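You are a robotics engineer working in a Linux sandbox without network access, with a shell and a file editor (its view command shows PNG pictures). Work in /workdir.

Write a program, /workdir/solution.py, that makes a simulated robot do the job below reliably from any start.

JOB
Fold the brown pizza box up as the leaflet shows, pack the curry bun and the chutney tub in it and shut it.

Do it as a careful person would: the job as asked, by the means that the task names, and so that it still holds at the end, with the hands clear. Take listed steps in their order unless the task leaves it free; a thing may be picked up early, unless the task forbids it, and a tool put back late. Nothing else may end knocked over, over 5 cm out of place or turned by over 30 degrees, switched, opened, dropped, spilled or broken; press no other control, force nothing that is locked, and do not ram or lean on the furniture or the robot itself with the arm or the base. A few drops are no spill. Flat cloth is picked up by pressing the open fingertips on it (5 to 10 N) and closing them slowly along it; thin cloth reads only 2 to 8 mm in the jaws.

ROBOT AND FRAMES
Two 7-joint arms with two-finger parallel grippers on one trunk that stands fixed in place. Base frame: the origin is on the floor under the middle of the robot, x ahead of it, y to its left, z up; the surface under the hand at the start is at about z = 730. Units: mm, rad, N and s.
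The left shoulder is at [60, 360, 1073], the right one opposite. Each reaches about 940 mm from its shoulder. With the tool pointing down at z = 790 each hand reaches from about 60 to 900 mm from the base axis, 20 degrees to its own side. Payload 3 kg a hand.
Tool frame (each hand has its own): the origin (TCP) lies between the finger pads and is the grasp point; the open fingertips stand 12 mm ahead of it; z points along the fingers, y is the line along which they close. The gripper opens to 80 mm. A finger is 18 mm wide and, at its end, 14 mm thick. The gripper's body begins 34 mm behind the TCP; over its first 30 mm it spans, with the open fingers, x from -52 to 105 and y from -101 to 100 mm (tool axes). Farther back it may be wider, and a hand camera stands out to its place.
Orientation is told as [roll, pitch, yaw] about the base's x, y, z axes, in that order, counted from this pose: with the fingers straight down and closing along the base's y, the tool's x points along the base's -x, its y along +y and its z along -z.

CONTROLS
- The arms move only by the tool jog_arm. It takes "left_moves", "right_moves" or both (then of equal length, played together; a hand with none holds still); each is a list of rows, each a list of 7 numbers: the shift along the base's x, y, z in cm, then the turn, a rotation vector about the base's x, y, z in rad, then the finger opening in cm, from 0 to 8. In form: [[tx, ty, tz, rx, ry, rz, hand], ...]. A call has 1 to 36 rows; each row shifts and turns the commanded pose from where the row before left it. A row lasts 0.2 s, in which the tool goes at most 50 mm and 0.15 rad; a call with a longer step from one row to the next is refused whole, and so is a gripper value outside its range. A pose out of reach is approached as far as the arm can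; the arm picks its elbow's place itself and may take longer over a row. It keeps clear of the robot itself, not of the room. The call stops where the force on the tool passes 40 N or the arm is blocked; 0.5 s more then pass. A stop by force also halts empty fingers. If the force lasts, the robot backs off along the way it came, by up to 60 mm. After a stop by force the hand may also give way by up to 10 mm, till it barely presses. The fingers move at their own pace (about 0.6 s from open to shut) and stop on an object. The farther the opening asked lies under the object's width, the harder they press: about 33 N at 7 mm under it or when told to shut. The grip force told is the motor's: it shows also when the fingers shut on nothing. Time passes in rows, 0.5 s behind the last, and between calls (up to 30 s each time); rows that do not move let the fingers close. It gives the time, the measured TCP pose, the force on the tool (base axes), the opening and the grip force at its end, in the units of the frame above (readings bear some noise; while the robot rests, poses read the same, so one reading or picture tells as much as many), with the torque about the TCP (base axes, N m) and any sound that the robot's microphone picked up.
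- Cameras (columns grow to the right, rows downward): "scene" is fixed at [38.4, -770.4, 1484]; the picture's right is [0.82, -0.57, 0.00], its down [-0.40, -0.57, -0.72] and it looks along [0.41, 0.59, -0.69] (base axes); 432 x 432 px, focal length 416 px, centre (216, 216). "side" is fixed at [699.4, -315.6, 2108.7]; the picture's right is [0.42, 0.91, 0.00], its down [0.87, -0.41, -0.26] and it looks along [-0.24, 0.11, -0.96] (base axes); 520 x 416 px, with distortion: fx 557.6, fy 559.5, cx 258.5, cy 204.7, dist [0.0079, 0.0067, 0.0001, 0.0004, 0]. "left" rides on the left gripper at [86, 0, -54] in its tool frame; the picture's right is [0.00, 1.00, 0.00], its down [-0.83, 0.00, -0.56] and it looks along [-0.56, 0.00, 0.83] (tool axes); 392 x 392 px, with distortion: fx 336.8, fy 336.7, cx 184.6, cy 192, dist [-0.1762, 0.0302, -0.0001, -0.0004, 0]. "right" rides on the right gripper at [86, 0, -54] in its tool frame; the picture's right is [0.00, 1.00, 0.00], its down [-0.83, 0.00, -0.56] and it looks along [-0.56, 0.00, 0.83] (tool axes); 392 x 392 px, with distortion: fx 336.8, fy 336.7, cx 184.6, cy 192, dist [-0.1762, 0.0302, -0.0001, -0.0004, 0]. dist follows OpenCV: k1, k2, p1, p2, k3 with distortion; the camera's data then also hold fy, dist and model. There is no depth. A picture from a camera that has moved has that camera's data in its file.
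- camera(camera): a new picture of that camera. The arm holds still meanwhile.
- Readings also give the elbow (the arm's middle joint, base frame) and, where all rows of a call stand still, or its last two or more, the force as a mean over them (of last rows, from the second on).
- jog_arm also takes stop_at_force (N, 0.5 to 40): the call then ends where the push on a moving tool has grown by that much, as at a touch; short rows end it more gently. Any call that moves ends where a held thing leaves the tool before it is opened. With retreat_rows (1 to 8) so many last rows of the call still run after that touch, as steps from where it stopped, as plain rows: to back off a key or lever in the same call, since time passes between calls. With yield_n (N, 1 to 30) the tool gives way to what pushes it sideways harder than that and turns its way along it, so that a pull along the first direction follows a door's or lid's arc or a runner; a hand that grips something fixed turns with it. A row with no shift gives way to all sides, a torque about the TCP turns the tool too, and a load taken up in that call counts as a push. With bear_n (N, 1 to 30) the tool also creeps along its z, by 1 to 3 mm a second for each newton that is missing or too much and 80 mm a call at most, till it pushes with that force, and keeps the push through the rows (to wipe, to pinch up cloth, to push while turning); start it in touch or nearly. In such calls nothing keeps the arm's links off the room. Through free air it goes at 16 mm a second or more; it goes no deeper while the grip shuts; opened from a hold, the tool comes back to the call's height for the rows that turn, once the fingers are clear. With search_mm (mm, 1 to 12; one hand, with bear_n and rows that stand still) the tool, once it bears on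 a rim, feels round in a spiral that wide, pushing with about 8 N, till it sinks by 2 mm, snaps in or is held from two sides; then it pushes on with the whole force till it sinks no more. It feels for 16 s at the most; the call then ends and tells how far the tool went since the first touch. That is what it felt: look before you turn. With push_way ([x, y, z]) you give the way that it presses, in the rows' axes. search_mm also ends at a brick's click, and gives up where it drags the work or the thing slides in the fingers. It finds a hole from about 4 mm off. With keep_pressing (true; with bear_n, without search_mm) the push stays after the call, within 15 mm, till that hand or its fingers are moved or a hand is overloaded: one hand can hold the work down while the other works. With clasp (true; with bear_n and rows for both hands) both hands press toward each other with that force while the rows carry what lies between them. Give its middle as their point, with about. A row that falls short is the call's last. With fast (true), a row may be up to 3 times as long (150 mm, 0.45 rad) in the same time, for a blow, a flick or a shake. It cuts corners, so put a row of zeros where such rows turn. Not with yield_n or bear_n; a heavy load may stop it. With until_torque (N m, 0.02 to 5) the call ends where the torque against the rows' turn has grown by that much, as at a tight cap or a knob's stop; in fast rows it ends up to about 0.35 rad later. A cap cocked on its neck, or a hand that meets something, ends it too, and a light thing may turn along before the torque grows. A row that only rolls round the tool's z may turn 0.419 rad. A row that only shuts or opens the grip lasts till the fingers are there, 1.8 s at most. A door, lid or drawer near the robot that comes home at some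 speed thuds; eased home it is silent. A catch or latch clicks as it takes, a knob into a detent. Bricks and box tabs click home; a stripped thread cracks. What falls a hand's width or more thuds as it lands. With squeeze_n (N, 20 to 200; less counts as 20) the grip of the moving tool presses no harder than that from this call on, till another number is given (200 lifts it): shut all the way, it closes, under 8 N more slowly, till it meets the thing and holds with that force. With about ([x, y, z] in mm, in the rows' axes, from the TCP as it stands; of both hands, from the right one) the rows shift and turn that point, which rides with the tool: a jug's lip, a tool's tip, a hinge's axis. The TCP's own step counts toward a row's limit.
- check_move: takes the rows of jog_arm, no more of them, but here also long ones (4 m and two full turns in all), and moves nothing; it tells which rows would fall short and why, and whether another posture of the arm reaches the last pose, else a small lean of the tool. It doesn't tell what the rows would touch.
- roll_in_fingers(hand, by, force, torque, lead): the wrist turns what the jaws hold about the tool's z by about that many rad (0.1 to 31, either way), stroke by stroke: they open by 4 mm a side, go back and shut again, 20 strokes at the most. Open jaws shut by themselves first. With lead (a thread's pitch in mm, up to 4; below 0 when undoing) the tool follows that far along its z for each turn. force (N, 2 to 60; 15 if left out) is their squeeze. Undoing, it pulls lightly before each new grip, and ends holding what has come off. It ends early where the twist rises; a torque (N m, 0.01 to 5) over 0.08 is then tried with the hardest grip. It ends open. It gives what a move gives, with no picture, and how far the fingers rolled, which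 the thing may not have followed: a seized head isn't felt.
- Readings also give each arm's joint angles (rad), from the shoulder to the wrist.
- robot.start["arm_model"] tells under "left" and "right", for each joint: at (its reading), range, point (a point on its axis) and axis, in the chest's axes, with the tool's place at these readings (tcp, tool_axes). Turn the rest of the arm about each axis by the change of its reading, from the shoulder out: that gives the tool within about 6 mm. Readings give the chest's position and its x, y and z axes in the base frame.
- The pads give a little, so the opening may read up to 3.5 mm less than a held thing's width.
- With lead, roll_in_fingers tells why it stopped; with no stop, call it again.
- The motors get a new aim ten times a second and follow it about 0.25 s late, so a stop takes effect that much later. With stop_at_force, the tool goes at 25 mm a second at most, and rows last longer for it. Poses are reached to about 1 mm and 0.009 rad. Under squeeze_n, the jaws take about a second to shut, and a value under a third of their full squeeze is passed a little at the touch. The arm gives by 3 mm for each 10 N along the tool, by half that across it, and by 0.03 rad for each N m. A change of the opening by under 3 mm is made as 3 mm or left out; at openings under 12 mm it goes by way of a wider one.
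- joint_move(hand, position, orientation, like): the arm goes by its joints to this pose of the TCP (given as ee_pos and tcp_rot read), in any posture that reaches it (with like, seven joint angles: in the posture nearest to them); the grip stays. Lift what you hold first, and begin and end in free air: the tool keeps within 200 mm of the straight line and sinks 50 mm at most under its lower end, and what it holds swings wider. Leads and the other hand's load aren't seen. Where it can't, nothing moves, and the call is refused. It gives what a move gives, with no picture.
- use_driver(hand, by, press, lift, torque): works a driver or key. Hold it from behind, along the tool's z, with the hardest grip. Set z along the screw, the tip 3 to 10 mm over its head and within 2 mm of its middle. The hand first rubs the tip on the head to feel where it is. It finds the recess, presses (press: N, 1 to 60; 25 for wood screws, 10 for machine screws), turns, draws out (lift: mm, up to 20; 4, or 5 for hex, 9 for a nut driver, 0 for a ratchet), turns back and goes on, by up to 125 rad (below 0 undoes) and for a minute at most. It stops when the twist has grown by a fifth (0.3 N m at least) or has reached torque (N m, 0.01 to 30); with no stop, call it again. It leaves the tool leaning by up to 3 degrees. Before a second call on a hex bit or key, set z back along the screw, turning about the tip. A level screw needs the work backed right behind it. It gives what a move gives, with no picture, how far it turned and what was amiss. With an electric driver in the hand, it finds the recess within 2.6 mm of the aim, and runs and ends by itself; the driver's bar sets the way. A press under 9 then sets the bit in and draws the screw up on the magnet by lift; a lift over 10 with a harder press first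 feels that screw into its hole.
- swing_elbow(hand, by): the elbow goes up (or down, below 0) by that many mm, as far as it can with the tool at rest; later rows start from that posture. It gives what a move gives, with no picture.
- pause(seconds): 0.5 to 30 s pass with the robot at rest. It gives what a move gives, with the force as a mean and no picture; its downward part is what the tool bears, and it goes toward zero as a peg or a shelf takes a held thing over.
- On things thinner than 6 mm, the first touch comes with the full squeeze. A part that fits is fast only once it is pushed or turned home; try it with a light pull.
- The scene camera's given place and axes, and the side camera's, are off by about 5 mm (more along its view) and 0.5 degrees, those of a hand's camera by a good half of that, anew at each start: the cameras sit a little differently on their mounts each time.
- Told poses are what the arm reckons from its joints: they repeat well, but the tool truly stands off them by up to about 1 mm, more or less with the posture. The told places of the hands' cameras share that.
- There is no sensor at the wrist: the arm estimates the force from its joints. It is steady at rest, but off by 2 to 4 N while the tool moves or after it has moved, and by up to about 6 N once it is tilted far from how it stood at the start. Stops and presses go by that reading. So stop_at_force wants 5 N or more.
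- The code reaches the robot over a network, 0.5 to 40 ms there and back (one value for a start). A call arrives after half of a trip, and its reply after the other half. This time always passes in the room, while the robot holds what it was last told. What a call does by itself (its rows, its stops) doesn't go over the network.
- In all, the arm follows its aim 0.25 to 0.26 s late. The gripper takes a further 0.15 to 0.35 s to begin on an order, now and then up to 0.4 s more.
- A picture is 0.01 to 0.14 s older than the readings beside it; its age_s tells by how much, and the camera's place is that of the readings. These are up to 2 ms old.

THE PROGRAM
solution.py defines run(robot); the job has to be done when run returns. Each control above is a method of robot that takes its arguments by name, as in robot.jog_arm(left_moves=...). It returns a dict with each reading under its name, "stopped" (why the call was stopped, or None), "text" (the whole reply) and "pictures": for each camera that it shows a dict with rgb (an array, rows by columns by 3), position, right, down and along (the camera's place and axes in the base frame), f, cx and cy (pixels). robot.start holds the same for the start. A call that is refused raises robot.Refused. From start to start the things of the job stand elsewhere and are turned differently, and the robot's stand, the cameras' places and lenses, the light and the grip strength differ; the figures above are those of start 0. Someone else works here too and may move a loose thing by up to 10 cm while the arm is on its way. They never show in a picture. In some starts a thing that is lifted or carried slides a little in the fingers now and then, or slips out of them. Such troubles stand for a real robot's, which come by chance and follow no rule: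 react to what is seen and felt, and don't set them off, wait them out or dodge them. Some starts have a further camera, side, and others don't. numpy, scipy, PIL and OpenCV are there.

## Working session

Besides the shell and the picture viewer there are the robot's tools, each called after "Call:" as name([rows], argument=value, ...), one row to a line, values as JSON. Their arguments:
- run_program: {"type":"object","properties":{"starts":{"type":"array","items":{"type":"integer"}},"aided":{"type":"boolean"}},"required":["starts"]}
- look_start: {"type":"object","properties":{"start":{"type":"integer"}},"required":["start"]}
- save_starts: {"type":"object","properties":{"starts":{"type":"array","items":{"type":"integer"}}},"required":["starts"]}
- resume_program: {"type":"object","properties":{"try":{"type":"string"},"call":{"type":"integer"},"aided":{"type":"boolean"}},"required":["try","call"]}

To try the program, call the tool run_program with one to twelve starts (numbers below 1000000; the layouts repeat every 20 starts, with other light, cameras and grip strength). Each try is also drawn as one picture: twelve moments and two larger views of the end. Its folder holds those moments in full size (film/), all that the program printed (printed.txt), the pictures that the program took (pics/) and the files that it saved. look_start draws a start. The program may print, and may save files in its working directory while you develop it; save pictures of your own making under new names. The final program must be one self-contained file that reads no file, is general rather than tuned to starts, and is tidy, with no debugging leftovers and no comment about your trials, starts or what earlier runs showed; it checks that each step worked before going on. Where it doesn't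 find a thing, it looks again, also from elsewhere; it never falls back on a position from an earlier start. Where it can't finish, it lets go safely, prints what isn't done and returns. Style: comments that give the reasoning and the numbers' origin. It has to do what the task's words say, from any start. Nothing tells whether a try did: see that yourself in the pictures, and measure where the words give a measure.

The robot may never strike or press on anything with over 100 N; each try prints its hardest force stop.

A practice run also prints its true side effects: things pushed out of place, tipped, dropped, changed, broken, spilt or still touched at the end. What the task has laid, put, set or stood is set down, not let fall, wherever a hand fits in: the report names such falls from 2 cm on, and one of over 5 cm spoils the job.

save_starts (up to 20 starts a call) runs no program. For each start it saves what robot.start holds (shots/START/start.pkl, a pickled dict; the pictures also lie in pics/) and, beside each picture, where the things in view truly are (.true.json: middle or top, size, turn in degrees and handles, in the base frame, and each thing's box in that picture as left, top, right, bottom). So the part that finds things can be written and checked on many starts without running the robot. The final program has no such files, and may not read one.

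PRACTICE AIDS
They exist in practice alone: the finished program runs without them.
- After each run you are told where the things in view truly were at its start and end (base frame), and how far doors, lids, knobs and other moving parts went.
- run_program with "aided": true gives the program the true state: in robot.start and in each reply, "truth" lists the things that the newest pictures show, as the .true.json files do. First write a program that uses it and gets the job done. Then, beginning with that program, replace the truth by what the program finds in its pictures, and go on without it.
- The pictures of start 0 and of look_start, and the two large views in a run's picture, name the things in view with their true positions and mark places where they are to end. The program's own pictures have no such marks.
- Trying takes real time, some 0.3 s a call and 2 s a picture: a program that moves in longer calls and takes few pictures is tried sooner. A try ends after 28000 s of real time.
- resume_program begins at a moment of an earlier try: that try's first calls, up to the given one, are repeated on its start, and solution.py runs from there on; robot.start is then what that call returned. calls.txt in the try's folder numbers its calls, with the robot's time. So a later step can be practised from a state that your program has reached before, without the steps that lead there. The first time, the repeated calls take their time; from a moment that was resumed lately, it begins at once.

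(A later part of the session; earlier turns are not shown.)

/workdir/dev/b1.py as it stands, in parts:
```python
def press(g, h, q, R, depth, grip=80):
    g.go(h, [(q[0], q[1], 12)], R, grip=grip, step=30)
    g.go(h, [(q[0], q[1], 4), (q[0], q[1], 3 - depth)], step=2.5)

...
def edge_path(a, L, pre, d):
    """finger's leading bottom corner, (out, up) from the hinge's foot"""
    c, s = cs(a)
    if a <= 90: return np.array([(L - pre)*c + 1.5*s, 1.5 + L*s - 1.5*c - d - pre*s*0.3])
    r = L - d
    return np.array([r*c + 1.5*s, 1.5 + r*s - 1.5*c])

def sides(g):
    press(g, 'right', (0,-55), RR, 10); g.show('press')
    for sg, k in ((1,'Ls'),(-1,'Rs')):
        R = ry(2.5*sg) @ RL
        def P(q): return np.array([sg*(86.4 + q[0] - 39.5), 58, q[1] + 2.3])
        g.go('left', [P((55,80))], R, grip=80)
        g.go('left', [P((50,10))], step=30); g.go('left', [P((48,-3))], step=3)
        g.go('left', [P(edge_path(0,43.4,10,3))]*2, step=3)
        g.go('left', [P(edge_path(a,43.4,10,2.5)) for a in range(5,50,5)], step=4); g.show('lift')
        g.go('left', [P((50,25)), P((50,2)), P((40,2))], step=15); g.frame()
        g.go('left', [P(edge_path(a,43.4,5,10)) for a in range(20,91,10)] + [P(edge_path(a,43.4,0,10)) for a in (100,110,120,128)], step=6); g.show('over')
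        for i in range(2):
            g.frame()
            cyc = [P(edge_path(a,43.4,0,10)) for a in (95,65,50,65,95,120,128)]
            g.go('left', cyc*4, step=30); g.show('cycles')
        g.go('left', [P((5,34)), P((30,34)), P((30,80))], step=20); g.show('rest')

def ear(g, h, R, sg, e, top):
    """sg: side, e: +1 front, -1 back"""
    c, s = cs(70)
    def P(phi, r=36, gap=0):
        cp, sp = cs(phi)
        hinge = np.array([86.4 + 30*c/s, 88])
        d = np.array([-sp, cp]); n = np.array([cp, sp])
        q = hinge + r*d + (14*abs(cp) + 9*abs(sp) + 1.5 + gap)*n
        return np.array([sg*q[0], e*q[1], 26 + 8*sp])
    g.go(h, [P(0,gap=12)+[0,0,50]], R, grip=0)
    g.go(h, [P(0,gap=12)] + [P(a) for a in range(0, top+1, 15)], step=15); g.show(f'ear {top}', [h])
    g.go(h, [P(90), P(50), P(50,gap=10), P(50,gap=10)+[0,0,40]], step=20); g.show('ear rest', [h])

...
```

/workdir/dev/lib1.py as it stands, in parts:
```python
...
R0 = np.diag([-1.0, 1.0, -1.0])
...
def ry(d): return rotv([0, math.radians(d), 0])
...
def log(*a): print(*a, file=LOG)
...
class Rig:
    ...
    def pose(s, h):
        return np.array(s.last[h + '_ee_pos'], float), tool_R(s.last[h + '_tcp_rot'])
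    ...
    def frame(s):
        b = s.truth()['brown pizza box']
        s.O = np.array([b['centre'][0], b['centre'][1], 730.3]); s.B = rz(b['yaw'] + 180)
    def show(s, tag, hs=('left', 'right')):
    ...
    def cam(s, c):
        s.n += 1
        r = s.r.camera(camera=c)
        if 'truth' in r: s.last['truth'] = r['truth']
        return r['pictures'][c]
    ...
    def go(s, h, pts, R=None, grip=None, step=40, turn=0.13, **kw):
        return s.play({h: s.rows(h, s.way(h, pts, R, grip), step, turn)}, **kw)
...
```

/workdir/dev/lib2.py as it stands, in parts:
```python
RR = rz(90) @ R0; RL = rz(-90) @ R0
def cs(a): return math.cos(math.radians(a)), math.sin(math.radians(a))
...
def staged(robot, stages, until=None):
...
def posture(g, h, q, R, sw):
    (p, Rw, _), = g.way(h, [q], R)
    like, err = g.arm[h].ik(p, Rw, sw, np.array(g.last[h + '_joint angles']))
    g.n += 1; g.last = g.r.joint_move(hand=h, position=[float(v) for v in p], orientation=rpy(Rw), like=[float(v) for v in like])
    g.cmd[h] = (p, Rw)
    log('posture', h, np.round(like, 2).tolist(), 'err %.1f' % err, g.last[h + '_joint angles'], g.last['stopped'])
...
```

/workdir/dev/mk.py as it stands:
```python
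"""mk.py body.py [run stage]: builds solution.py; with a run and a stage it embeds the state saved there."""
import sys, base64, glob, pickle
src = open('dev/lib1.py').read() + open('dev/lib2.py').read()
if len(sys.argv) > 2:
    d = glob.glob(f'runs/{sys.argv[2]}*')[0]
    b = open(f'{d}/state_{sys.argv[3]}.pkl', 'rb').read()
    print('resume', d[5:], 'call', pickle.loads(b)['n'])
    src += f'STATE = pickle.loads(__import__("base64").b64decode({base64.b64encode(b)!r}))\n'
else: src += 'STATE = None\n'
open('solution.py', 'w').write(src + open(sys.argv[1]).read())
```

Call:
resume_program(try="013_start4", call=4, aided=true)

```text
start 4: the program ran to its end; ended at 130 s after 59 calls; force stops 0; side effects: bun box is still touched; bun box inner is still touched; picture: runs/017_start4/film.png
truly, at the start (base frame, mm): brown pizza box middle [441.0, -192.0, 731.0], turned 177.0 degrees; curry bun middle [603.0, 105.0, 757.0], turned 141.0 degrees; brown pizza box inside top [441.0, -194.0, 733.0], turned 177.0 degrees; chutney tub middle [672.0, 191.0, 756.0], turned 141.0 degrees; serving board middle [628.0, 136.0, 736.0], turned 141.0 degrees; pizza box leaflet middle [787.0, -308.0, 863.0], turned -98.0 degrees; brown pizza box left back ear middle [543.0, -310.0, 731.0], turned to 0.0 degrees (shut 90.0, open 0.0); brown pizza box left lid wing middle [528.0, -421.0, 731.0], turned to 0.0 degrees (shut 90.0, open 0.0); brown pizza box back wall middle [435.0, -305.0, 731.0], turned to -0.0 degrees (shut 90.0, open 0.0); brown pizza box lid middle [430.0, -413.0, 731.0], turned to 0.0 degrees (shut 90.0, open 0.0); brown pizza box left side middle [549.0, -198.0, 731.0], turned to 0.0 degrees (shut 90.0, open 0.0); brown pizza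 box inner wall middle [449.0, -30.0, 731.0], turned to 0.0 degrees (shut 90.0, open 0.0); brown pizza box left front ear middle [554.0, -82.0, 731.0], turned to -0.0 degrees (shut 90.0, open 0.0); brown pizza box wall top middle [448.0, -54.0, 731.0], turned to -0.0 degrees (shut 90.0, open 0.0); teal t-shirt middle [571.0, 490.0, 752.0], its own corners (two of the hem, then the upper outer ends) [[521.0, 467.0, 733.0], [576.0, 496.0, 732.0], [604.0, 428.0, 731.0], [528.0, 605.0, 731.0]], the middle of its top edge [617.0, 525.0, 732.0], 22% lying open; brown pizza box lid flap middle [424.0, -517.0, 731.0], turned to 0.0 degrees (shut 90.0, open 0.0)
truly, at the end (base frame, mm): brown pizza box middle [443.0, -192.0, 731.0], turned 177.0 degrees; curry bun middle [603.0, 105.0, 757.0], turned 141.0 degrees; brown pizza box inside top [443.0, -194.0, 733.0], turned 177.0 degrees; chutney tub middle [672.0, 191.0, 756.0], turned 141.0 degrees; brown pizza box inner wall middle [448.0, -99.0, 802.0], turned to 6.4 degrees (shut 90.0, open 0.0); brown pizza box wall top middle [448.0, -96.0, 778.0], turned to 7.7 degrees (shut 90.0, open 0.0); brown pizza box back wall middle [438.0, -306.0, 731.0], turned to 0.2 degrees (shut 90.0, open 0.0); brown pizza box front wall middle [448.0, -98.0, 753.0], turned to 83.1 degrees (shut 90.0, open 0.0); brown pizza box left front ear middle [522.0, -106.0, 764.0], turned to 85.6 degrees (shut 90.0, open 0.0); brown pizza box right front ear middle [373.0, -99.0, 764.0], turned to 85.6 degrees (shut 90.0, open 0.0); brown pizza box right back ear middle [354.0, -295.0, 758.0], turned to 42.7 degrees (shut 90.0, open 0.0); brown pizza box left side middle [541.0, -197.0, 750.0], turned to 58.2 degrees (shut 90.0, open 0.0); brown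 pizza box right side middle [345.0, -188.0, 750.0], turned to 58.2 degrees (shut 90.0, open 0.0); brown pizza box lid middle [432.0, -414.0, 732.0], turned to -0.2 degrees (shut 90.0, open 0.0); brown pizza box left lid wing middle [531.0, -421.0, 732.0], turned to -0.0 degrees (shut 90.0, open 0.0); brown pizza box right lid wing middle [334.0, -412.0, 732.0], turned to -0.0 degrees (shut 90.0, open 0.0)
truly, parts that move: brown pizza box left back ear turns from 90 (shut) to 0 (open) degrees: 0 at the start, 0 to 122.3 on the way, 61.4 at the end; brown pizza box left lid wing turns from 90 (shut) to 0 (open) degrees: 0 at the start, 0 to 0 on the way, -0 at the end; brown pizza box back wall turns from 90 (shut) to 0 (open) degrees: -0 at the start, -0 to 0.3 on the way, 0.2 at the end; brown pizza box lid turns from 90 (shut) to 0 (open) degrees: 0 at the start, -0.4 to 0 on the way, -0.2 at the end; brown pizza box left side turns from 90 (shut) to 0 (open) degrees: 0 at the start, 0 to 116.9 on the way, 58.2 at the end; brown pizza box inner wall turns from 90 (shut) to 0 (open) degrees: 0 at the start, -0.2 to 11.5 on the way, 6.4 at the end; brown pizza box left front ear turns from 90 (shut) to 0 (open) degrees: -0 at the start, -0 to 108.8 on the way, 85.6 at the end; brown pizza box wall top turns from 90 (shut) to 0 (open) degrees: -0 at the start, -0.3 to 12.8 on the way, 7.7 at the end
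```

```bash
cd /workdir && ./lg; ./pv 4 520
```

```text
/workdir/runs/017_start4
[6] press: L[ -0.2 149.9 150.5] F[-0.8  0.7 -0.2] R[  0.1 -55.4   2.8] F[-4.7 -6.9 30.5] box[0.  0.  0.7] 177/0 
[11] lift: L[70.9 58.2 29.6] F[ 0.  -0.5 -0.1] R[ -0.9 -53.8   2.5] F[-6.8 -4.5 30.4] box[-2.   0.9  0.7] 178/0 Ls=5
[13] over: L[29.4 57.6 34.5] F[3.1 0.4 5.1] R[ -0.2 -53.6   2.6] F[-7.2 -0.6 29.8] box[-2.1  1.9  0.7] 179/0 Ls=117
[14] cycles: L[32.3 58.4 34.3] F[13.3 -2.7  0.7] R[  1.1 -55.5   2.6] F[-7.1  0.6 29.9] box[1.  0.  0.7] 179/0 Ls=117
[15] cycles: L[31.8 58.4 34.3] F[12.8 -2.1  0.5] R[  0.3 -55.5   2.6] F[-6.3  0.3 29.5] box[0.  0.  0.7] 179/0 Ls=117
[16] rest: L[76.3 58.2 83.9] F[-1.4  0.1 -0.7] R[  0.4 -55.5   2.7] F[-5.8  0.3 29. ] box[0.  0.  0.7] 179/0 Ls=65
[21] lift: L[-74.9  58.1  28.1] F[-7.7  4.8 -2.6] R[  3.4 -56.7   2.7] F[ 1.3 -0.7 28.8] box[ 4.  -1.9  0.7] 177/0 Ls=65 Rs=39
[23] over: L[-30.3  57.3  33.2] F[-9.3  1.9  4.7] R[  1.6 -54.8   2.6] F[ 2.9 -0.2 28. ] box[1.  0.1 0.7] 177/0 Ls=65 Rs=119
[24] cycles: L[-30.8  57.5  33.8] F[-10.7   3.3   2.6] R[  0.6 -54.8   2.6] F[ 2.3 -0.2 28.4] box[0.  0.  0.7] 177/0 Ls=65 Rs=119
[25] cycles: L[-30.3  57.4  34.2] F[-12.    2.6   6.2] R[  0.6 -54.8   2.6] F[ 2.4 -0.6 28.8] box[0.  0.  0.7] 177/0 Ls=65 Rs=119
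[26] rest: L[-76.3  58.   83.8] F[-0.1 -0.4 -1.6] R[  0.6 -54.8   2.7] F[ 1.9 -1.  28.5] box[0.  0.  0.7] 177/0 Ls=65 Rs=67
-- saved sides 26
[30] left holds: L[ 1.5 70.   2.8] F[-1.   1.2  8.5] R[  -0.  -129.9   79.6] F[-0.3 -0.5  0.7] box[-1.  -0.1  0.7] 177/0 Ls=65 Rs=67
[32] ear 120: R[ 57.5 -84.6  33. ] F[ 1.2 -1.5  0. ] box[-0.9 -1.1  0.7] 177/0 Ls=70 Rs=67 Lbe=122
[33] ear rest: R[  87.2 -132.3   72.1] F[ 0.1 -1.1 -0.7] box[-0.9 -1.1  0.7] 177/0 Ls=62 Rs=67 Lbe=62
!! short right row 11 (row 11: the arm would meet the other arm; short by 7.0 mm and 0.0 rad)
[35] ear 120: R[ -63.3 -104.2   34. ] F[-1.7 -1.   0.5] box[ 0.1 -1.   0.7] 177/0 Ls=62 Rs=80 Lbe=62 Rbe=85
[36] ear rest: R[ -88.  -131.6   72.5] F[ 0.5 -1.1  0. ] box[ 0.1 -1.   0.7] 177/0 Ls=62 Rs=67 Lbe=62 Rbe=43
-- saved back_ears 36
posture right [1.38, -0.96, -1.48, 2.69, -1.21, 1.06, -0.65] err 0.0 [1.374, -0.902, -1.477, 2.698, -1.166, 1.014, -0.675] None
[41] right holds: L[  0.5 160.1  82.1] F[-0.7 -0.2  0.1] R[ -0.1 -55.4   2.9] F[-2.9 -6.2 20.2] box[-1.  -0.1  0.7] 177/0 Ls=62 Rs=67 Lbe=62 Rbe=43
[43] ear 105: L[60.  92.2 35.5] F[-0.4  1.2 -0.6] box[0.  0.  0.7] 177/0 Ls=77 Rs=67 Lfe=109 Lbe=62 Rbe=43
[44] ear rest: L[ 87.9 132.4  74.6] F[-0.4  0.4 -1.4] box[0.  0.  0.7] 177/0 Ls=64 Rs=67 Lfe=54 Lbe=62 Rbe=43
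[46] ear 105: L[-59.   92.6  35.7] F[-1.   2.4 -0.3] box[0.  0.  0.7] 177/0 Ls=64 Rs=79 Lfe=54 Rfe=105 Lbe=62 Rbe=43
[47] ear rest: L[-86.7 132.8  74.5] F[-0.7 -0.1  0. ] box[0.  0.  0.7] 177/0 Ls=64 Rs=66 Lfe=54 Rfe=51 Lbe=61 Rbe=43
[50] ears done: L[  0.8 200.3 122.2] F[-0.5  0.1 -0.4] R[  0.3 -54.9   2.9] F[-2.5 -5.2 21.1] box[0.  0.  0.7] 177/0 Ls=64 Rs=66 Lfe=54 Rfe=51 Lbe=61 Rbe=43
-- saved front_ears 50
[53] pre: L[  1.1 190.9   0. ] F[-2.2 15.5  7. ] R[  0.4 -55.2   2.9] F[-1.5 -6.1 20. ] box[0.  0.  0.7] 177/0 Ls=64 Rs=66 Lfe=54 Rfe=51 Lbe=61 Rbe=43
[54] lift 15: L[  1.6 186.4  22. ] F[-0.8  8.9 -0.2] box[ 0.1 -1.   0.7] 177/0 Ls=64 Rs=66 Lfe=54 Rfe=51 Lbe=61 Rbe=43 fw=8 wt=8 iw=8
[55] lift 30: L[  1.5 176.4  43.9] F[ 0.6  4.4 -0.4] box[ 0.1 -1.   0.7] 177/0 Ls=64 Rs=66 Lfe=54 Rfe=51 Lbe=61 Rbe=43 fw=20 wt=12 iw=11
[56] lift 45: L[  0.7 162.   63.5] F[-1.6  4.2  0.7] box[ 0.1 -1.   0.7] 177/0 Ls=63 Rs=62 Lfe=55 Rfe=54 Lbe=61 Rbe=43 fw=36 wt=11 iw=10
[57] rest: L[  1.  188.9   6.7] F[-1.   5.2  0.3] box[0.  0.  0.7] 177/0 Ls=63 Rs=62 Lfe=54 Rfe=51 Lbe=61 Rbe=43 fw=11
[58] up 30: L[  1.2 180.   32.1] F[-1.6  8.8  2. ] box[0.  0.  0.7] 177/0 Ls=63 Rs=62 Lfe=54 Rfe=51 Lbe=61 Rbe=43 fw=23 wt=6 iw=5
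[59] up 50: L[  1.2 159.8  56.6] F[-2.   4.8  0.6] box[ 0.1 -1.   0.7] 177/0 Ls=62 Rs=60 Lfe=55 Rfe=54 Lbe=61 Rbe=43 fw=37 wt=13 iw=12
[60] up 70: L[  1.1 132.8  72.3] F[-0.9  3.   1.8] box[0.  0.  0.7] 177/0 Ls=58 Rs=58 Lfe=70 Rfe=70 Lbe=61 Rbe=43 fw=58 wt=12 iw=11
[61] up 90: L[  0.5 103.   77.7] F[-0.7  1.  -1.3] box[0.  0.  0.7] 177/0 Ls=58 Rs=58 Lfe=86 Rfe=86 Lbe=61 Rbe=43 fw=83 wt=8 iw=6
-- saved fw_lift 63
['068_left.png', '069_scene.png', '083_scene.png', '084_side.png']
```

View /workdir/tmp/a.png

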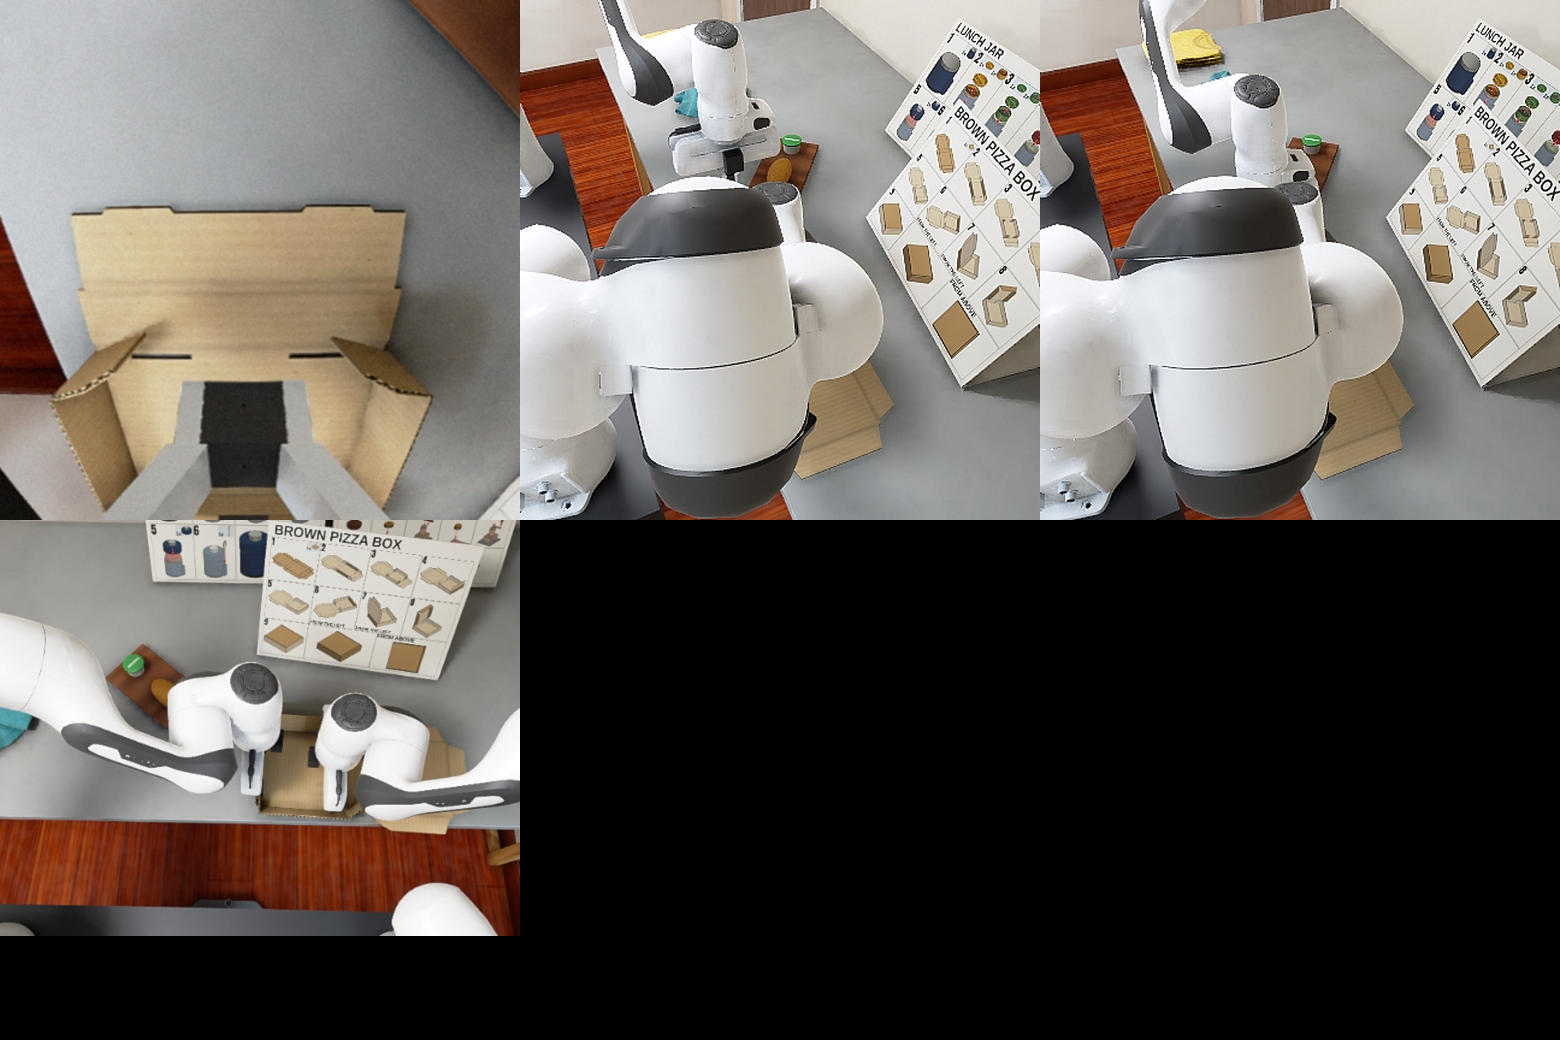

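```bash
cd /workdir && cat > dev/e3.py <<'EOF'
def fw_lift(g): pass
def roll(g):
    for q in ((85,76),(75,73),(65,68),(58,60),(55,52),(54,45),(55,38),(58,30)):
        g.go('left', [(0, q[0]+9, q[1])], step=6); g.show(f'{q}', ['left'])
    g.cam('side'); g.cam('right')
def run(robot):
    staged(robot, [fw_lift, roll])
EOF
python3 dev/mk.py dev/e3.py 017 fw_lift
```

```text
resume 017_start4 call 63
```

Call:
resume_program(try="017_start4", call=63, aided=true)

```text
start 4: the program ran to its end; ended at 138 s after 10 calls; force stops 0; side effects: bun box is still touched; bun box inner is still touched; picture: runs/018_start4/film.png
truly, at the start (base frame, mm): brown pizza box middle [441.0, -192.0, 731.0], turned 177.0 degrees; curry bun middle [603.0, 105.0, 757.0], turned 141.0 degrees; brown pizza box inside top [441.0, -194.0, 733.0], turned 177.0 degrees; chutney tub middle [672.0, 191.0, 756.0], turned 141.0 degrees; serving board middle [628.0, 136.0, 736.0], turned 141.0 degrees; pizza box leaflet middle [787.0, -308.0, 863.0], turned -98.0 degrees; brown pizza box left back ear middle [543.0, -310.0, 731.0], turned to 0.0 degrees (shut 90.0, open 0.0); brown pizza box left lid wing middle [528.0, -421.0, 731.0], turned to 0.0 degrees (shut 90.0, open 0.0); brown pizza box back wall middle [435.0, -305.0, 731.0], turned to -0.0 degrees (shut 90.0, open 0.0); brown pizza box lid middle [430.0, -413.0, 731.0], turned to 0.0 degrees (shut 90.0, open 0.0); brown pizza box left side middle [549.0, -198.0, 731.0], turned to 0.0 degrees (shut 90.0, open 0.0); brown pizza box inner wall middle [449.0, -30.0, 731.0], turned to 0.0 degrees (shut 90.0, open 0.0); brown pizza box left front ear middle [554.0, -82.0, 731.0], turned to -0.0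 degrees (shut 90.0, open 0.0); brown pizza box wall top middle [448.0, -54.0, 731.0], turned to -0.0 degrees (shut 90.0, open 0.0); teal t-shirt middle [571.0, 490.0, 752.0], its own corners (two of the hem, then the upper outer ends) [[521.0, 467.0, 733.0], [576.0, 496.0, 732.0], [604.0, 428.0, 731.0], [528.0, 605.0, 731.0]], the middle of its top edge [617.0, 525.0, 732.0], 22% lying open; brown pizza box lid flap middle [424.0, -517.0, 731.0], turned to 0.0 degrees (shut 90.0, open 0.0)
truly, at the end (base frame, mm): brown pizza box middle [443.0, -192.0, 731.0], turned 177.0 degrees; curry bun middle [603.0, 105.0, 757.0], turned 141.0 degrees; brown pizza box inside top [443.0, -194.0, 733.0], turned 177.0 degrees; chutney tub middle [672.0, 191.0, 756.0], turned 141.0 degrees; brown pizza box inner wall middle [446.0, -141.0, 773.0], turned to 1.8 degrees (shut 90.0, open 0.0); brown pizza box front wall middle [447.0, -107.0, 752.0], turned to 106.2 degrees (shut 90.0, open 0.0); brown pizza box back wall middle [438.0, -305.0, 732.0], turned to 0.3 degrees (shut 90.0, open 0.0); brown pizza box right front ear middle [359.0, -125.0, 756.0], turned to 155.0 degrees (shut 90.0, open 0.0); brown pizza box right back ear middle [355.0, -294.0, 758.0], turned to 42.6 degrees (shut 90.0, open 0.0); brown pizza box left side middle [540.0, -197.0, 750.0], turned to 59.7 degrees (shut 90.0, open 0.0); brown pizza box right side middle [346.0, -188.0, 750.0], turned to 60.2 degrees (shut 90.0, open 0.0); brown pizza box lid middle [433.0, -413.0, 732.0], turned to -0.3 degrees (shut 90.0, open 0.0); brown pizza box left lid wing middle [531.0, -421.0, 732.0], turned to -0.0 degrees (shut 90.0, open 0.0); brown pizza box right lid wing middle [334.0, -412.0, 732.0],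 turned to -0.0 degrees (shut 90.0, open 0.0); brown pizza box lid flap middle [428.0, -517.0, 732.0], turned to 0.0 degrees (shut 90.0, open 0.0); serving board middle [628.0, 136.0, 736.0], turned 141.0 degrees
truly, parts that move: brown pizza box left back ear turns from 90 (shut) to 0 (open) degrees: 0 at the start, 0 to 122.3 on the way, 61.4 at the end; brown pizza box left lid wing turns from 90 (shut) to 0 (open) degrees: 0 at the start, 0 to 0 on the way, -0 at the end; brown pizza box back wall turns from 90 (shut) to 0 (open) degrees: -0 at the start, -0 to 0.3 on the way, 0.3 at the end; brown pizza box lid turns from 90 (shut) to 0 (open) degrees: 0 at the start, -0.4 to 0 on the way, -0.3 at the end; brown pizza box left side turns from 90 (shut) to 0 (open) degrees: 0 at the start, 0 to 116.9 on the way, 59.7 at the end; brown pizza box inner wall turns from 90 (shut) to 0 (open) degrees: 0 at the start, -0.2 to 12 on the way, 1.8 at the end; brown pizza box left front ear turns from 90 (shut) to 0 (open) degrees: -0 at the start, -0 to 154.9 on the way, 154.9 at the end; brown pizza box wall top turns from 90 (shut) to 0 (open) degrees: -0 at the start, -0.3 to 72.5 on the way, 72.5 at the end
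```

```bash
cd /workdir && ./lg; ./pv 2 520
```

```text
/workdir/runs/018_start4
[64] (85, 76): L[ 1.4 94.3 78.8] F[-0.5  2.6 -0.6] box[0.  0.  0.7] 177/0 Ls=58 Rs=58 Lfe=92 Rfe=92 Lbe=61 Rbe=43 fw=90 wt=8 iw=6
[65] (75, 73): L[ 1.3 84.9 75.5] F[-1.3  3.   1.3] box[0.  0.  0.7] 177/0 Ls=58 Rs=59 Lfe=104 Rfe=104 Lbe=61 Rbe=43 fw=97 wt=7 iw=6
[66] (65, 68): L[ 1.  75.1 71.1] F[-0.6  3.8  2.2] box[0.  0.  0.7] 177/0 Ls=58 Rs=59 Lfe=114 Rfe=115 Lbe=61 Rbe=43 fw=102 wt=13 iw=10
[67] (58, 60): L[ 1.5 67.8 64.2] F[1.2 3.6 3.4] box[0.  0.  0.7] 177/0 Ls=57 Rs=57 Lfe=125 Rfe=125 Lbe=61 Rbe=43 fw=105 wt=23 iw=12
[68] (55, 52): L[ 1.5 62.7 58.2] F[ 0.4 -0.4  7.5] box[0.  0.  0.7] 177/0 Ls=56 Rs=57 Lfe=133 Rfe=133 Lbe=61 Rbe=43 fw=108 wt=33 iw=12
[69] (54, 45): L[ 1.  60.1 52.7] F[-0.6 -3.6  9.8] box[0.  0.  0.7] 177/0 Ls=57 Rs=57 Lfe=140 Rfe=140 Lbe=61 Rbe=43 fw=108 wt=44 iw=12
[70] (55, 38): L[ 1.  60.3 46.1] F[ 0.  -4.4 10.2] box[0.  0.  0.7] 177/0 Ls=58 Rs=59 Lfe=151 Rfe=151 Lbe=61 Rbe=43 fw=106 wt=61 iw=11
[71] (58, 30): L[ 1.  60.5 44.3] F[-2.4 -6.9 20.8] box[0.  0.  0.7] 177/0 Ls=60 Rs=60 Lfe=155 Rfe=155 Lbe=61 Rbe=43 fw=106 wt=72 iw=2
-- saved roll 73
['095_side.png', '096_right.png']
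```

```bash
cd /workdir && python3 - <<'EOF'
s=open('dev/b1.py').read()
i=s.index('def ear(')
s=s[:i]+'''def ear(g, h, R, sg, e, top, lean=70, n=1):
    """sg: side, e: +1 front, -1 back"""
    c, s = cs(lean)
    def P(phi, r=36, gap=0):
        cp, sp = cs(phi)
        hinge = np.array([86.4 + 30*c/s, 88])
        d = np.array([-sp, cp]); nn = np.array([cp, sp])
        q = hinge + r*d + (14*abs(cp) + 9*abs(sp) + 1.5 + gap)*nn
        return np.array([sg*q[0], e*q[1], 24 + 8*sp*c/0.34])
    g.go(h, [P(0,gap=16)+[0,0,50]], R, grip=0)
    g.go(h, [P(0,gap=16)] + [P(a) for a in range(0, top+1, 15)], step=15); g.show(f'ear {top}', [h])
    if n > 1: g.go(h, [P(a) for a in (top-30, top-60, top-80, top-60, top-30, top)]*(n-1), step=30); g.show('cycles', [h])
    g.go(h, [P(a) for a in range(top-15, 44, -15)] + [P(45,gap=10), P(45,gap=10)+[0,0,40]], step=20); g.show('ear rest', [h])

def back_ears(g):
    g.frame()
    g.go('left', [(0,112,80)], RL); press(g, 'left', (0,112), RL, 8); g.show('left holds')
    g.go('right', [(0,-55,70),(0,-130,80)], RR)
    ear(g, 'right', RR, 1, -1, 150, n=3); ear(g, 'right', RR, -1, -1, 150)

def prop(g):
    g.frame()
    R = ry(1) @ RR
    g.go('right', [(0,-120,150)], RR, grip=80); posture(g, 'right', (60,-100,150), RR, 55)
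    g.go('right', [(82,-45,70),(82,-45,8)], R, step=25); g.go('right', [(49.5,-45,8)], step=10); g.show('pushed')
    g.go('right', [(49.5,-45,4),(49.5,-45,-6)], step=2.5); g.show('prop')

def front_ears(g):
    g.frame()
    g.go('left', [(0,112,70),(0,160,80)], RL)
    ear(g, 'left', RL, 1, 1, 105, lean=88); ear(g, 'left', RL, -1, 1, 105)
    g.go('left', [(0,200,80)], RL); g.show('ears done')

def fw_lift(g):
    g.frame()
    def P(q): return np.array([0, 91.7 + q[0] + 9, q[1]])
    L = 90.3
    g.go('left', [P((L+8,10))], RL, grip=0, step=30); g.go('left', [P((L+6,-2.5))], step=3)
    g.go('left', [P(edge_path(0,L,5,2.5))]*2, step=3); g.show('pre')
    g.go('left', [P(edge_path(a,L,6,2.5)) for a in (2,4,6,9,12,15,18,21,24,28,32,36,40,45,50)], step=8); g.show(f'lift', ['left'])
    g.go('left', [P((L+8,65))], step=15); g.show('rest', ['left'])

def fw_up(g):
    g.frame(); L = 90.3
    def P(q): return np.array([0, 91.7 + q[0] + 29, q[1]])
    g.go('left', [P((L+8,80))], R0, grip=30); g.go('left', [P((L+8,10)), P((L-4,10))], step=15); g.show('under')
    g.go('left', [P(edge_path(a,L,3,12)) for a in (20,30,40,50,60,70,80,90)], step=10); g.show('up')

def roof(g):
    for b in (15,30,45,60,75,88):
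        c, s = cs(90 + b)
        g.go('left', [(0, 91.7 + 37*c + 1.5*s + 29, 44.5 + 37*s - 1.5*c)], step=5); g.show(f'roof {b}', ['left'])
    g.cam('side'); g.cam('right'); g.cam('left')

def run(robot):
    staged(robot, [begin, sides, back_ears, prop, front_ears, fw_lift, fw_up, roof])
'''
open('dev/b1.py','w').write(s)
EOF
python3 dev/mk.py dev/b1.py 017 sides
```

```text
resume 017_start4 call 26
```

Call:
resume_program(try="017_start4", call=26, aided=true)

```text
start 4: the program ran to its end; ended at 144 s after 41 calls; force stops 0; side effects: bun box is still touched; bun box left side is still touched; picture: runs/019_start4/film.png
truly, at the start (base frame, mm): brown pizza box middle [441.0, -192.0, 731.0], turned 177.0 degrees; curry bun middle [603.0, 105.0, 757.0], turned 141.0 degrees; brown pizza box inside top [441.0, -194.0, 733.0], turned 177.0 degrees; chutney tub middle [672.0, 191.0, 756.0], turned 141.0 degrees; serving board middle [628.0, 136.0, 736.0], turned 141.0 degrees; pizza box leaflet middle [787.0, -308.0, 863.0], turned -98.0 degrees; brown pizza box left back ear middle [543.0, -310.0, 731.0], turned to 0.0 degrees (shut 90.0, open 0.0); brown pizza box left lid wing middle [528.0, -421.0, 731.0], turned to 0.0 degrees (shut 90.0, open 0.0); brown pizza box back wall middle [435.0, -305.0, 731.0], turned to -0.0 degrees (shut 90.0, open 0.0); brown pizza box lid middle [430.0, -413.0, 731.0], turned to 0.0 degrees (shut 90.0, open 0.0); brown pizza box left side middle [549.0, -198.0, 731.0], turned to 0.0 degrees (shut 90.0, open 0.0); brown pizza box inner wall middle [449.0, -30.0, 731.0], turned to 0.0 degrees (shut 90.0, open 0.0); brown pizza box left front ear middle [554.0, -82.0, 731.0], turned to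 -0.0 degrees (shut 90.0, open 0.0); brown pizza box wall top middle [448.0, -54.0, 731.0], turned to -0.0 degrees (shut 90.0, open 0.0); teal t-shirt middle [571.0, 490.0, 752.0], its own corners (two of the hem, then the upper outer ends) [[521.0, 467.0, 733.0], [576.0, 496.0, 732.0], [604.0, 428.0, 731.0], [528.0, 605.0, 731.0]], the middle of its top edge [617.0, 525.0, 732.0], 22% lying open; brown pizza box lid flap middle [424.0, -517.0, 731.0], turned to 0.0 degrees (shut 90.0, open 0.0)
truly, at the end (base frame, mm): brown pizza box middle [443.0, -192.0, 731.0], turned 177.0 degrees; curry bun middle [603.0, 105.0, 757.0], turned 141.0 degrees; brown pizza box inside top [442.0, -194.0, 733.0], turned 177.0 degrees; chutney tub middle [672.0, 191.0, 756.0], turned 141.0 degrees; brown pizza box left back ear middle [506.0, -289.0, 758.0], turned to 78.1 degrees (shut 90.0, open 0.0); brown pizza box left side middle [534.0, -197.0, 753.0], turned to 77.2 degrees (shut 90.0, open 0.0); brown pizza box front wall middle [448.0, -79.0, 732.0], turned to 2.4 degrees (shut 90.0, open 0.0); brown pizza box wall top middle [450.0, -54.0, 734.0], turned to 4.3 degrees (shut 90.0, open 0.0); brown pizza box left front ear middle [519.0, -90.0, 757.0], turned to 50.4 degrees (shut 90.0, open 0.0); brown pizza box right front ear middle [373.0, -84.0, 760.0], turned to 53.4 degrees (shut 90.0, open 0.0); brown pizza box back wall middle [437.0, -305.0, 731.0], turned to 0.1 degrees (shut 90.0, open 0.0); brown pizza box inner wall middle [451.0, -30.0, 736.0], turned to -1.3 degrees (shut 90.0, open 0.0); brown pizza box right side middle [347.0, -187.0, 751.0], turned to 66.2 degrees (shut 90.0, open 0.0); brown pizza box right back ear middle [364.0, -282.0, 761.0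], turned to 75.9 degrees (shut 90.0, open 0.0); brown pizza box lid middle [431.0, -413.0, 732.0], turned to -0.1 degrees (shut 90.0, open 0.0); brown pizza box left lid wing middle [529.0, -421.0, 732.0], turned to -0.0 degrees (shut 90.0, open 0.0)
truly, parts that move: brown pizza box left back ear turns from 90 (shut) to 0 (open) degrees: 0 at the start, 0 to 150.4 on the way, 78.1 at the end; brown pizza box left lid wing turns from 90 (shut) to 0 (open) degrees: 0 at the start, 0 to 0 on the way, -0 at the end; brown pizza box back wall turns from 90 (shut) to 0 (open) degrees: -0 at the start, -0.1 to 0.3 on the way, 0.1 at the end; brown pizza box lid turns from 90 (shut) to 0 (open) degrees: 0 at the start, -0.4 to 0.1 on the way, -0.1 at the end; brown pizza box left side turns from 90 (shut) to 0 (open) degrees: 0 at the start, 0 to 116.9 on the way, 77.2 at the end; brown pizza box inner wall turns from 90 (shut) to 0 (open) degrees: 0 at the start, -1.3 to 0 on the way, -1.3 at the end; brown pizza box left front ear turns from 90 (shut) to 0 (open) degrees: -0 at the start, -0 to 102.8 on the way, 50.4 at the end; brown pizza box wall top turns from 90 (shut) to 0 (open) degrees: -0 at the start, -0 to 4.3 on the way, 4.3 at the end
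```

```bash
cd /workdir && ./lg; ./pv 3 520
```

```text
/workdir/runs/019_start4
[29] left holds: L[  1.7 111.5   2.9] F[-3.6  4.4 13.8] R[  0.3 -54.6   2.8] F[ 2.5 -0.3 28.3] box[0.  0.  0.7] 177/0 Ls=65 Rs=67
[32] ear 150: R[ 63.3 -65.5  28.1] F[-0.3  0.2  0.4] box[ 0.1 -1.   1.7] 177/0 Ls=64 Rs=67 Lbe=150
[33] cycles: R[ 62.9 -65.8  28.5] F[-1.8 -0.9 -0.4] box[ 0.1 -1.   1.7] 177/0 Ls=60 Rs=67 Lbe=148
[34] ear rest: R[  91.2 -133.8   70.4] F[-0.4 -0.6 -0.3] box[ 0.1 -1.   1.7] 177/0 Ls=60 Rs=67 Lbe=78
[36] ear 150: R[-63.4 -66.4  28.1] F[-0.6 -1.6 -0.4] box[ 0.1 -1.   1.7] 177/0 Ls=60 Rs=66 Lbe=78 Rbe=150
[37] ear rest: R[ -91.3 -133.1   69.5] F[-0.4 -0.7 -0.6] box[ 0.1 -1.   1.7] 177/0 Ls=60 Rs=62 Lbe=78 Rbe=76
-- saved back_ears 37
posture right [1.7, -0.96, -1.6, 2.49, -1.19, 1.08, -0.58] err 0.0 [1.705, -0.913, -1.606, 2.489, -1.154, 1.047, -0.593] None
[41] pushed: L[  2.1 111.3   2.9] F[-2.3  2.3 14.6] R[ 50.1 -45.1   8.5] F[2.2 0.5 0.9] box[0.  0.  0.7] 177/0 Ls=84 Rs=62 Lbe=78 Rbe=76
[42] prop: L[  2.1 111.3   2.9] F[-1.2  1.1 13.2] R[ 50.6 -45.    1.3] F[ 2.1 -3.1 20.6] box[0.  0.  0.7] 177/0 Ls=77 Rs=62 Lbe=78 Rbe=76
-- saved prop 42
[45] ear 105: L[50.3 92.4 26.4] F[-0.8  0.9 -0.6] box[0.  0.  0.7] 177/0 Ls=78 Rs=62 Lfe=103 Lbe=78 Rbe=76
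[46] ear rest: L[ 82.6 133.2  66.2] F[-0.6 -0.2  0.2] box[0.  0.  0.7] 177/0 Ls=77 Rs=62 Lfe=50 Lbe=78 Rbe=76
[48] ear 105: L[-58.3  91.9  34.2] F[-1.6  2.7 -1.5] box[0.  0.  0.7] 177/0 Ls=77 Rs=78 Lfe=50 Rfe=108 Lbe=78 Rbe=76
[49] ear rest: L[-90.3 133.   71.6] F[ 0.6  0.  -0.5] box[0.  0.  0.7] 177/0 Ls=77 Rs=66 Lfe=50 Rfe=53 Lbe=78 Rbe=76
[50] ears done: L[  1.2 199.6  81.8] F[-1.  -1.1 -0.4] R[ 50.6 -45.    1.3] F[ 1.1 -3.9 21.2] box[0.  0.  0.7] 177/0 Ls=77 Rs=66 Lfe=50 Rfe=53 Lbe=78 Rbe=76
-- saved front_ears 50
[53] pre: L[  1.5 191.1   0.1] F[-3.7 12.3  6.2] R[ 50.5 -45.    1.3] F[ 1.8 -3.7 20.7] box[0.  0.  0.7] 177/0 Ls=77 Rs=66 Lfe=50 Rfe=53 Lbe=78 Rbe=76
[54] lift: L[  1.1 156.1  68. ] F[-1.5  0.3 -1.5] box[0.  0.  0.7] 177/0 Ls=77 Rs=66 Lfe=50 Rfe=53 Lbe=78 Rbe=76 fw=2 wt=4 iw=-1
[55] rest: L[  1.5 198.3  67.2] F[-1.4 -0.8 -0.2] box[0.  0.  0.7] 177/0 Ls=77 Rs=66 Lfe=50 Rfe=53 Lbe=78 Rbe=76 fw=2 wt=4 iw=-1
-- saved fw_lift 55
[57] under: L[  0.5 206.4  12.7] F[-0.1  0.1  0.2] R[ 50.5 -45.4   1.3] F[ 0.9 -4.8 21.7] box[0.  0.  0.7] 177/0 Ls=77 Rs=66 Lfe=50 Rfe=53 Lbe=78 Rbe=76 fw=2 wt=4 iw=-1
[58] up: L[  0.7 121.6  81. ] F[-0.8  0.2 -0.3] R[ 50.5 -45.4   1.3] F[ 1.5 -3.9 20.8] box[0.  0.  0.7] 177/0 Ls=77 Rs=66 Lfe=50 Rfe=53 Lbe=78 Rbe=76 fw=2 wt=4 iw=-1
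-- saved fw_up 58
[59] roof 15: L[  0.7 112.1  83. ] F[-0.8  0.1 -0.2] box[0.  0.  0.7] 177/0 Ls=77 Rs=66 Lfe=50 Rfe=53 Lbe=78 Rbe=76 fw=2 wt=4 iw=-1
[60] roof 30: L[  0.7 103.4  79.5] F[ 0.4  1.  -0.2] box[0.  0.  0.7] 177/0 Ls=77 Rs=66 Lfe=50 Rfe=53 Lbe=78 Rbe=76 fw=2 wt=4 iw=-1
[61] roof 45: L[ 0.6 96.  73.8] F[-1.4  0.7 -1. ] box[0.  0.  0.7] 177/0 Ls=77 Rs=66 Lfe=50 Rfe=53 Lbe=78 Rbe=76 fw=2 wt=4 iw=-1
[62] roof 60: L[ 0.7 89.3 66.8] F[-0.9  0.2 -0.6] box[0.  0.  0.7] 177/0 Ls=77 Rs=66 Lfe=50 Rfe=53 Lbe=78 Rbe=76 fw=2 wt=4 iw=-1
[63] roof 75: L[ 0.5 85.4 58.2] F[-0.6 -0.4 -0.7] box[0.  0.  0.7] 177/0 Ls=77 Rs=66 Lfe=50 Rfe=53 Lbe=78 Rbe=76 fw=2 wt=4 iw=-1
[64] roof 88: L[ 0.4 83.3 50. ] F[-0.1 -0.3 -0.7] box[0.  0.  0.7] 177/0 Ls=77 Rs=66 Lfe=50 Rfe=53 Lbe=78 Rbe=76 fw=2 wt=4 iw=-1
-- saved roof 67
['088_side.png', '089_right.png', '090_left.png']
```

```bash
cd /workdir && cat >> dev/lib2.py <<'EOF'
def air(g, h, pts, R=None, grip=None, **kw):
    """a move that ends in free air: afterwards the tracked aim is set to the measured pose"""
    g.go(h, pts, R, grip, **kw)
    d = g.pose(h)[0] - g.cmd[h][0]
    if np.abs(d).max() > 1.2: log('   resync', h, d)
    g.cmd[h] = g.pose(h)
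EOF
python3 - <<'EOF'
s=open('/workdir/dev/b1.py').read()
s=s.replace("g.go(h, [(q[0], q[1], 12)], R, grip=grip, step=30)","air(g, h, [(q[0], q[1], 12)], R, grip=grip, step=30)")
s=s.replace("g.go('left', [P((50,10))], step=30)","air(g, 'left', [P((50,10))], step=30)")
s=s.replace("g.go(h, [P(0,gap=16)+[0,0,50]], R, grip=0)","air(g, h, [P(0,gap=16)+[0,0,50]], R, grip=0)")
i=s.index('def prop('); j=s.index('def front_ears(')
s=s[:i]+'''def prop(g):
    g.frame()
    R = ry(1) @ RR
    g.go('right', [(0,-120,150)], RR, grip=80); posture(g, 'right', (60,-100,150), RR, 55)
    air(g, 'right', [(82,-45,70),(82,-45,7)], R, step=25); g.go('right', [(52,-45,7)], step=10); g.go('right', [(46,-45,6)], step=3); g.show('pushed')
    g.go('right', [(46,-45,4),(46,-45,-6)], step=2.5); g.show('prop')

'''+s[j:]
i=s.index('def fw_lift('); j=s.index('def roof(')
s=s[:i]+'''def fw_lift(g):
    g.frame()
    def P(q): return np.array([0, 91.7 + q[0] + 9, q[1]])
    L = 90.3
    air(g, 'left', [P((L+8,10))], RL, grip=0, step=30); g.go('left', [P((L+6,-2.5))], step=3)
    g.go('left', [P(edge_path(0,L,6,2.5))]*2, step=3); g.show('pre')
    g.go('left', [P(edge_path(a,L,6+a/10,2.5)) for a in (2,4,6,9,12,15,18,21,24,28,32)], step=8); g.show(f'lift', ['left'])
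    g.go('left', [P((L+6,40)), P((L+6,6))], step=15); g.show('rest', ['left'])
    g.go('left', [P((L+4,0.5)), P((L-6,0.5))], step=3)
    g.go('left', [P(edge_path(a,L,7,8)) for a in (8,12,16,20,25,30,35,40,45,50,55,60)], step=8); g.show(f'lift', ['left'])
    g.go('left', [P((L+8,75))], step=15); g.show('rest', ['left'])

def fw_up(g):
    g.frame(); L = 90.3
    def P(q): return np.array([0, 91.7 + q[0] + 29, q[1]])
    g.go('left', [P((L+8,80))], R0, grip=30); air(g, 'left', [P((L+8,15))], step=25); g.go('left', [P((L-6,15))], step=15); g.show('under')
    g.go('left', [P(edge_path(a,L,3,12)) for a in (25,30,40,50,60,70,80,90)], step=10); g.show('up')

'''+s[j:]
open('/workdir/dev/b1.py','w').write(s)
EOF
python3 dev/mk.py dev/b1.py 017 sides
```

```text
resume 017_start4 call 26
```

Call:
resume_program(try="017_start4", call=26, aided=true)

```text
start 4: the program ran to its end; ended at 150 s after 46 calls; force stops 1, the hardest at 40 N; side effects: bun box is still touched; picture: runs/020_start4/film.png
truly, at the start (base frame, mm): brown pizza box middle [441.0, -192.0, 731.0], turned 177.0 degrees; curry bun middle [603.0, 105.0, 757.0], turned 141.0 degrees; brown pizza box inside top [441.0, -194.0, 733.0], turned 177.0 degrees; chutney tub middle [672.0, 191.0, 756.0], turned 141.0 degrees; serving board middle [628.0, 136.0, 736.0], turned 141.0 degrees; pizza box leaflet middle [787.0, -308.0, 863.0], turned -98.0 degrees; brown pizza box left back ear middle [543.0, -310.0, 731.0], turned to 0.0 degrees (shut 90.0, open 0.0); brown pizza box left lid wing middle [528.0, -421.0, 731.0], turned to 0.0 degrees (shut 90.0, open 0.0); brown pizza box back wall middle [435.0, -305.0, 731.0], turned to -0.0 degrees (shut 90.0, open 0.0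); brown pizza box lid middle [430.0, -413.0, 731.0], turned to 0.0 degrees (shut 90.0, open 0.0); brown pizza box left side middle [549.0, -198.0, 731.0], turned to 0.0 degrees (shut 90.0, open 0.0); brown pizza box inner wall middle [449.0, -30.0, 731.0], turned to 0.0 degrees (shut 90.0, open 0.0); brown pizza box left front ear middle [554.0, -82.0, 731.0], turned to -0.0 degrees (shut 90.0, open 0.0); brown pizza box wall top middle [448.0, -54.0, 731.0], turned to -0.0 degrees (shut 90.0, open 0.0); teal t-shirt middle [571.0, 490.0, 752.0], its own corners (two of the hem, then the upper outer ends) [[521.0, 467.0, 733.0], [576.0, 496.0, 732.0], [604.0, 428.0, 731.0], [528.0, 605.0, 731.0]], the middle of its top edge [617.0, 525.0, 732.0], 22% lying open; brown pizza box lid flap middle [424.0, -517.0, 731.0], turned to 0.0 degrees (shut 90.0, open 0.0)
truly, at the end (base frame, mm): brown pizza box middle [435.0, -199.0, 731.0], turned 177.0 degrees; curry bun middle [603.0, 105.0, 757.0], turned 141.0 degrees; brown pizza box inside top [435.0, -200.0, 733.0], turned 177.0 degrees; chutney tub middle [672.0, 191.0, 756.0], turned 141.0 degrees; brown pizza box left side middle [530.0, -204.0, 751.0], turned to 65.4 degrees (shut 90.0, open 0.0); brown pizza box left back ear middle [503.0, -296.0, 761.0], turned to 78.2 degrees (shut 90.0, open 0.0); brown pizza box front wall middle [441.0, -86.0, 732.0], turned to 1.0 degrees (shut 90.0, open 0.0); brown pizza box wall top middle [443.0, -61.0, 732.0], turned to 0.3 degrees (shut 90.0, open 0.0); brown pizza box right front ear middle [366.0, -90.0, 760.0], turned to 53.1 degrees (shut 90.0, open 0.0); brown pizza box left front ear middle [517.0, -97.0, 760.0], turned to 49.6 degrees (shut 90.0, open 0.0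); brown pizza box back wall middle [428.0, -312.0, 731.0], turned to 0.0 degrees (shut 90.0, open 0.0); brown pizza box inner wall middle [444.0, -36.0, 733.0], turned to 0.1 degrees (shut 90.0, open 0.0); brown pizza box right side middle [340.0, -193.0, 751.0], turned to 66.7 degrees (shut 90.0, open 0.0); brown pizza box right back ear middle [356.0, -289.0, 761.0], turned to 75.8 degrees (shut 90.0, open 0.0); brown pizza box left lid wing middle [521.0, -428.0, 731.0], turned to 0.0 degrees (shut 90.0, open 0.0); brown pizza box lid middle [422.0, -420.0, 731.0], turned to -0.0 degrees (shut 90.0, open 0.0)
truly, parts that move: brown pizza box left back ear turns from 90 (shut) to 0 (open) degrees: 0 at the start, 0 to 150.2 on the way, 78.2 at the end; brown pizza box left lid wing turns from 90 (shut) to 0 (open) degrees: 0 at the start, 0 to 0 on the way, 0 at the end; brown pizza box back wall turns from 90 (shut) to 0 (open) degrees: -0 at the start, -0.2 to 0.3 on the way, 0 at the end; brown pizza box lid turns from 90 (shut) to 0 (open) degrees: 0 at the start, -0.3 to 0.1 on the way, -0 at the end; brown pizza box left side turns from 90 (shut) to 0 (open) degrees: 0 at the start, 0 to 89.3 on the way, 65.4 at the end; brown pizza box inner wall turns from 90 (shut) to 0 (open) degrees: 0 at the start, -0.1 to 0.1 on the way, 0.1 at the end; brown pizza box left front ear turns from 90 (shut) to 0 (open) degrees: -0 at the start, -0 to 49.6 on the way, 49.6 at the end; brown pizza box wall top turns from 90 (shut) to 0 (open) degrees: -0 at the start, -0 to 0.4 on the way, 0.3 at the end
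```

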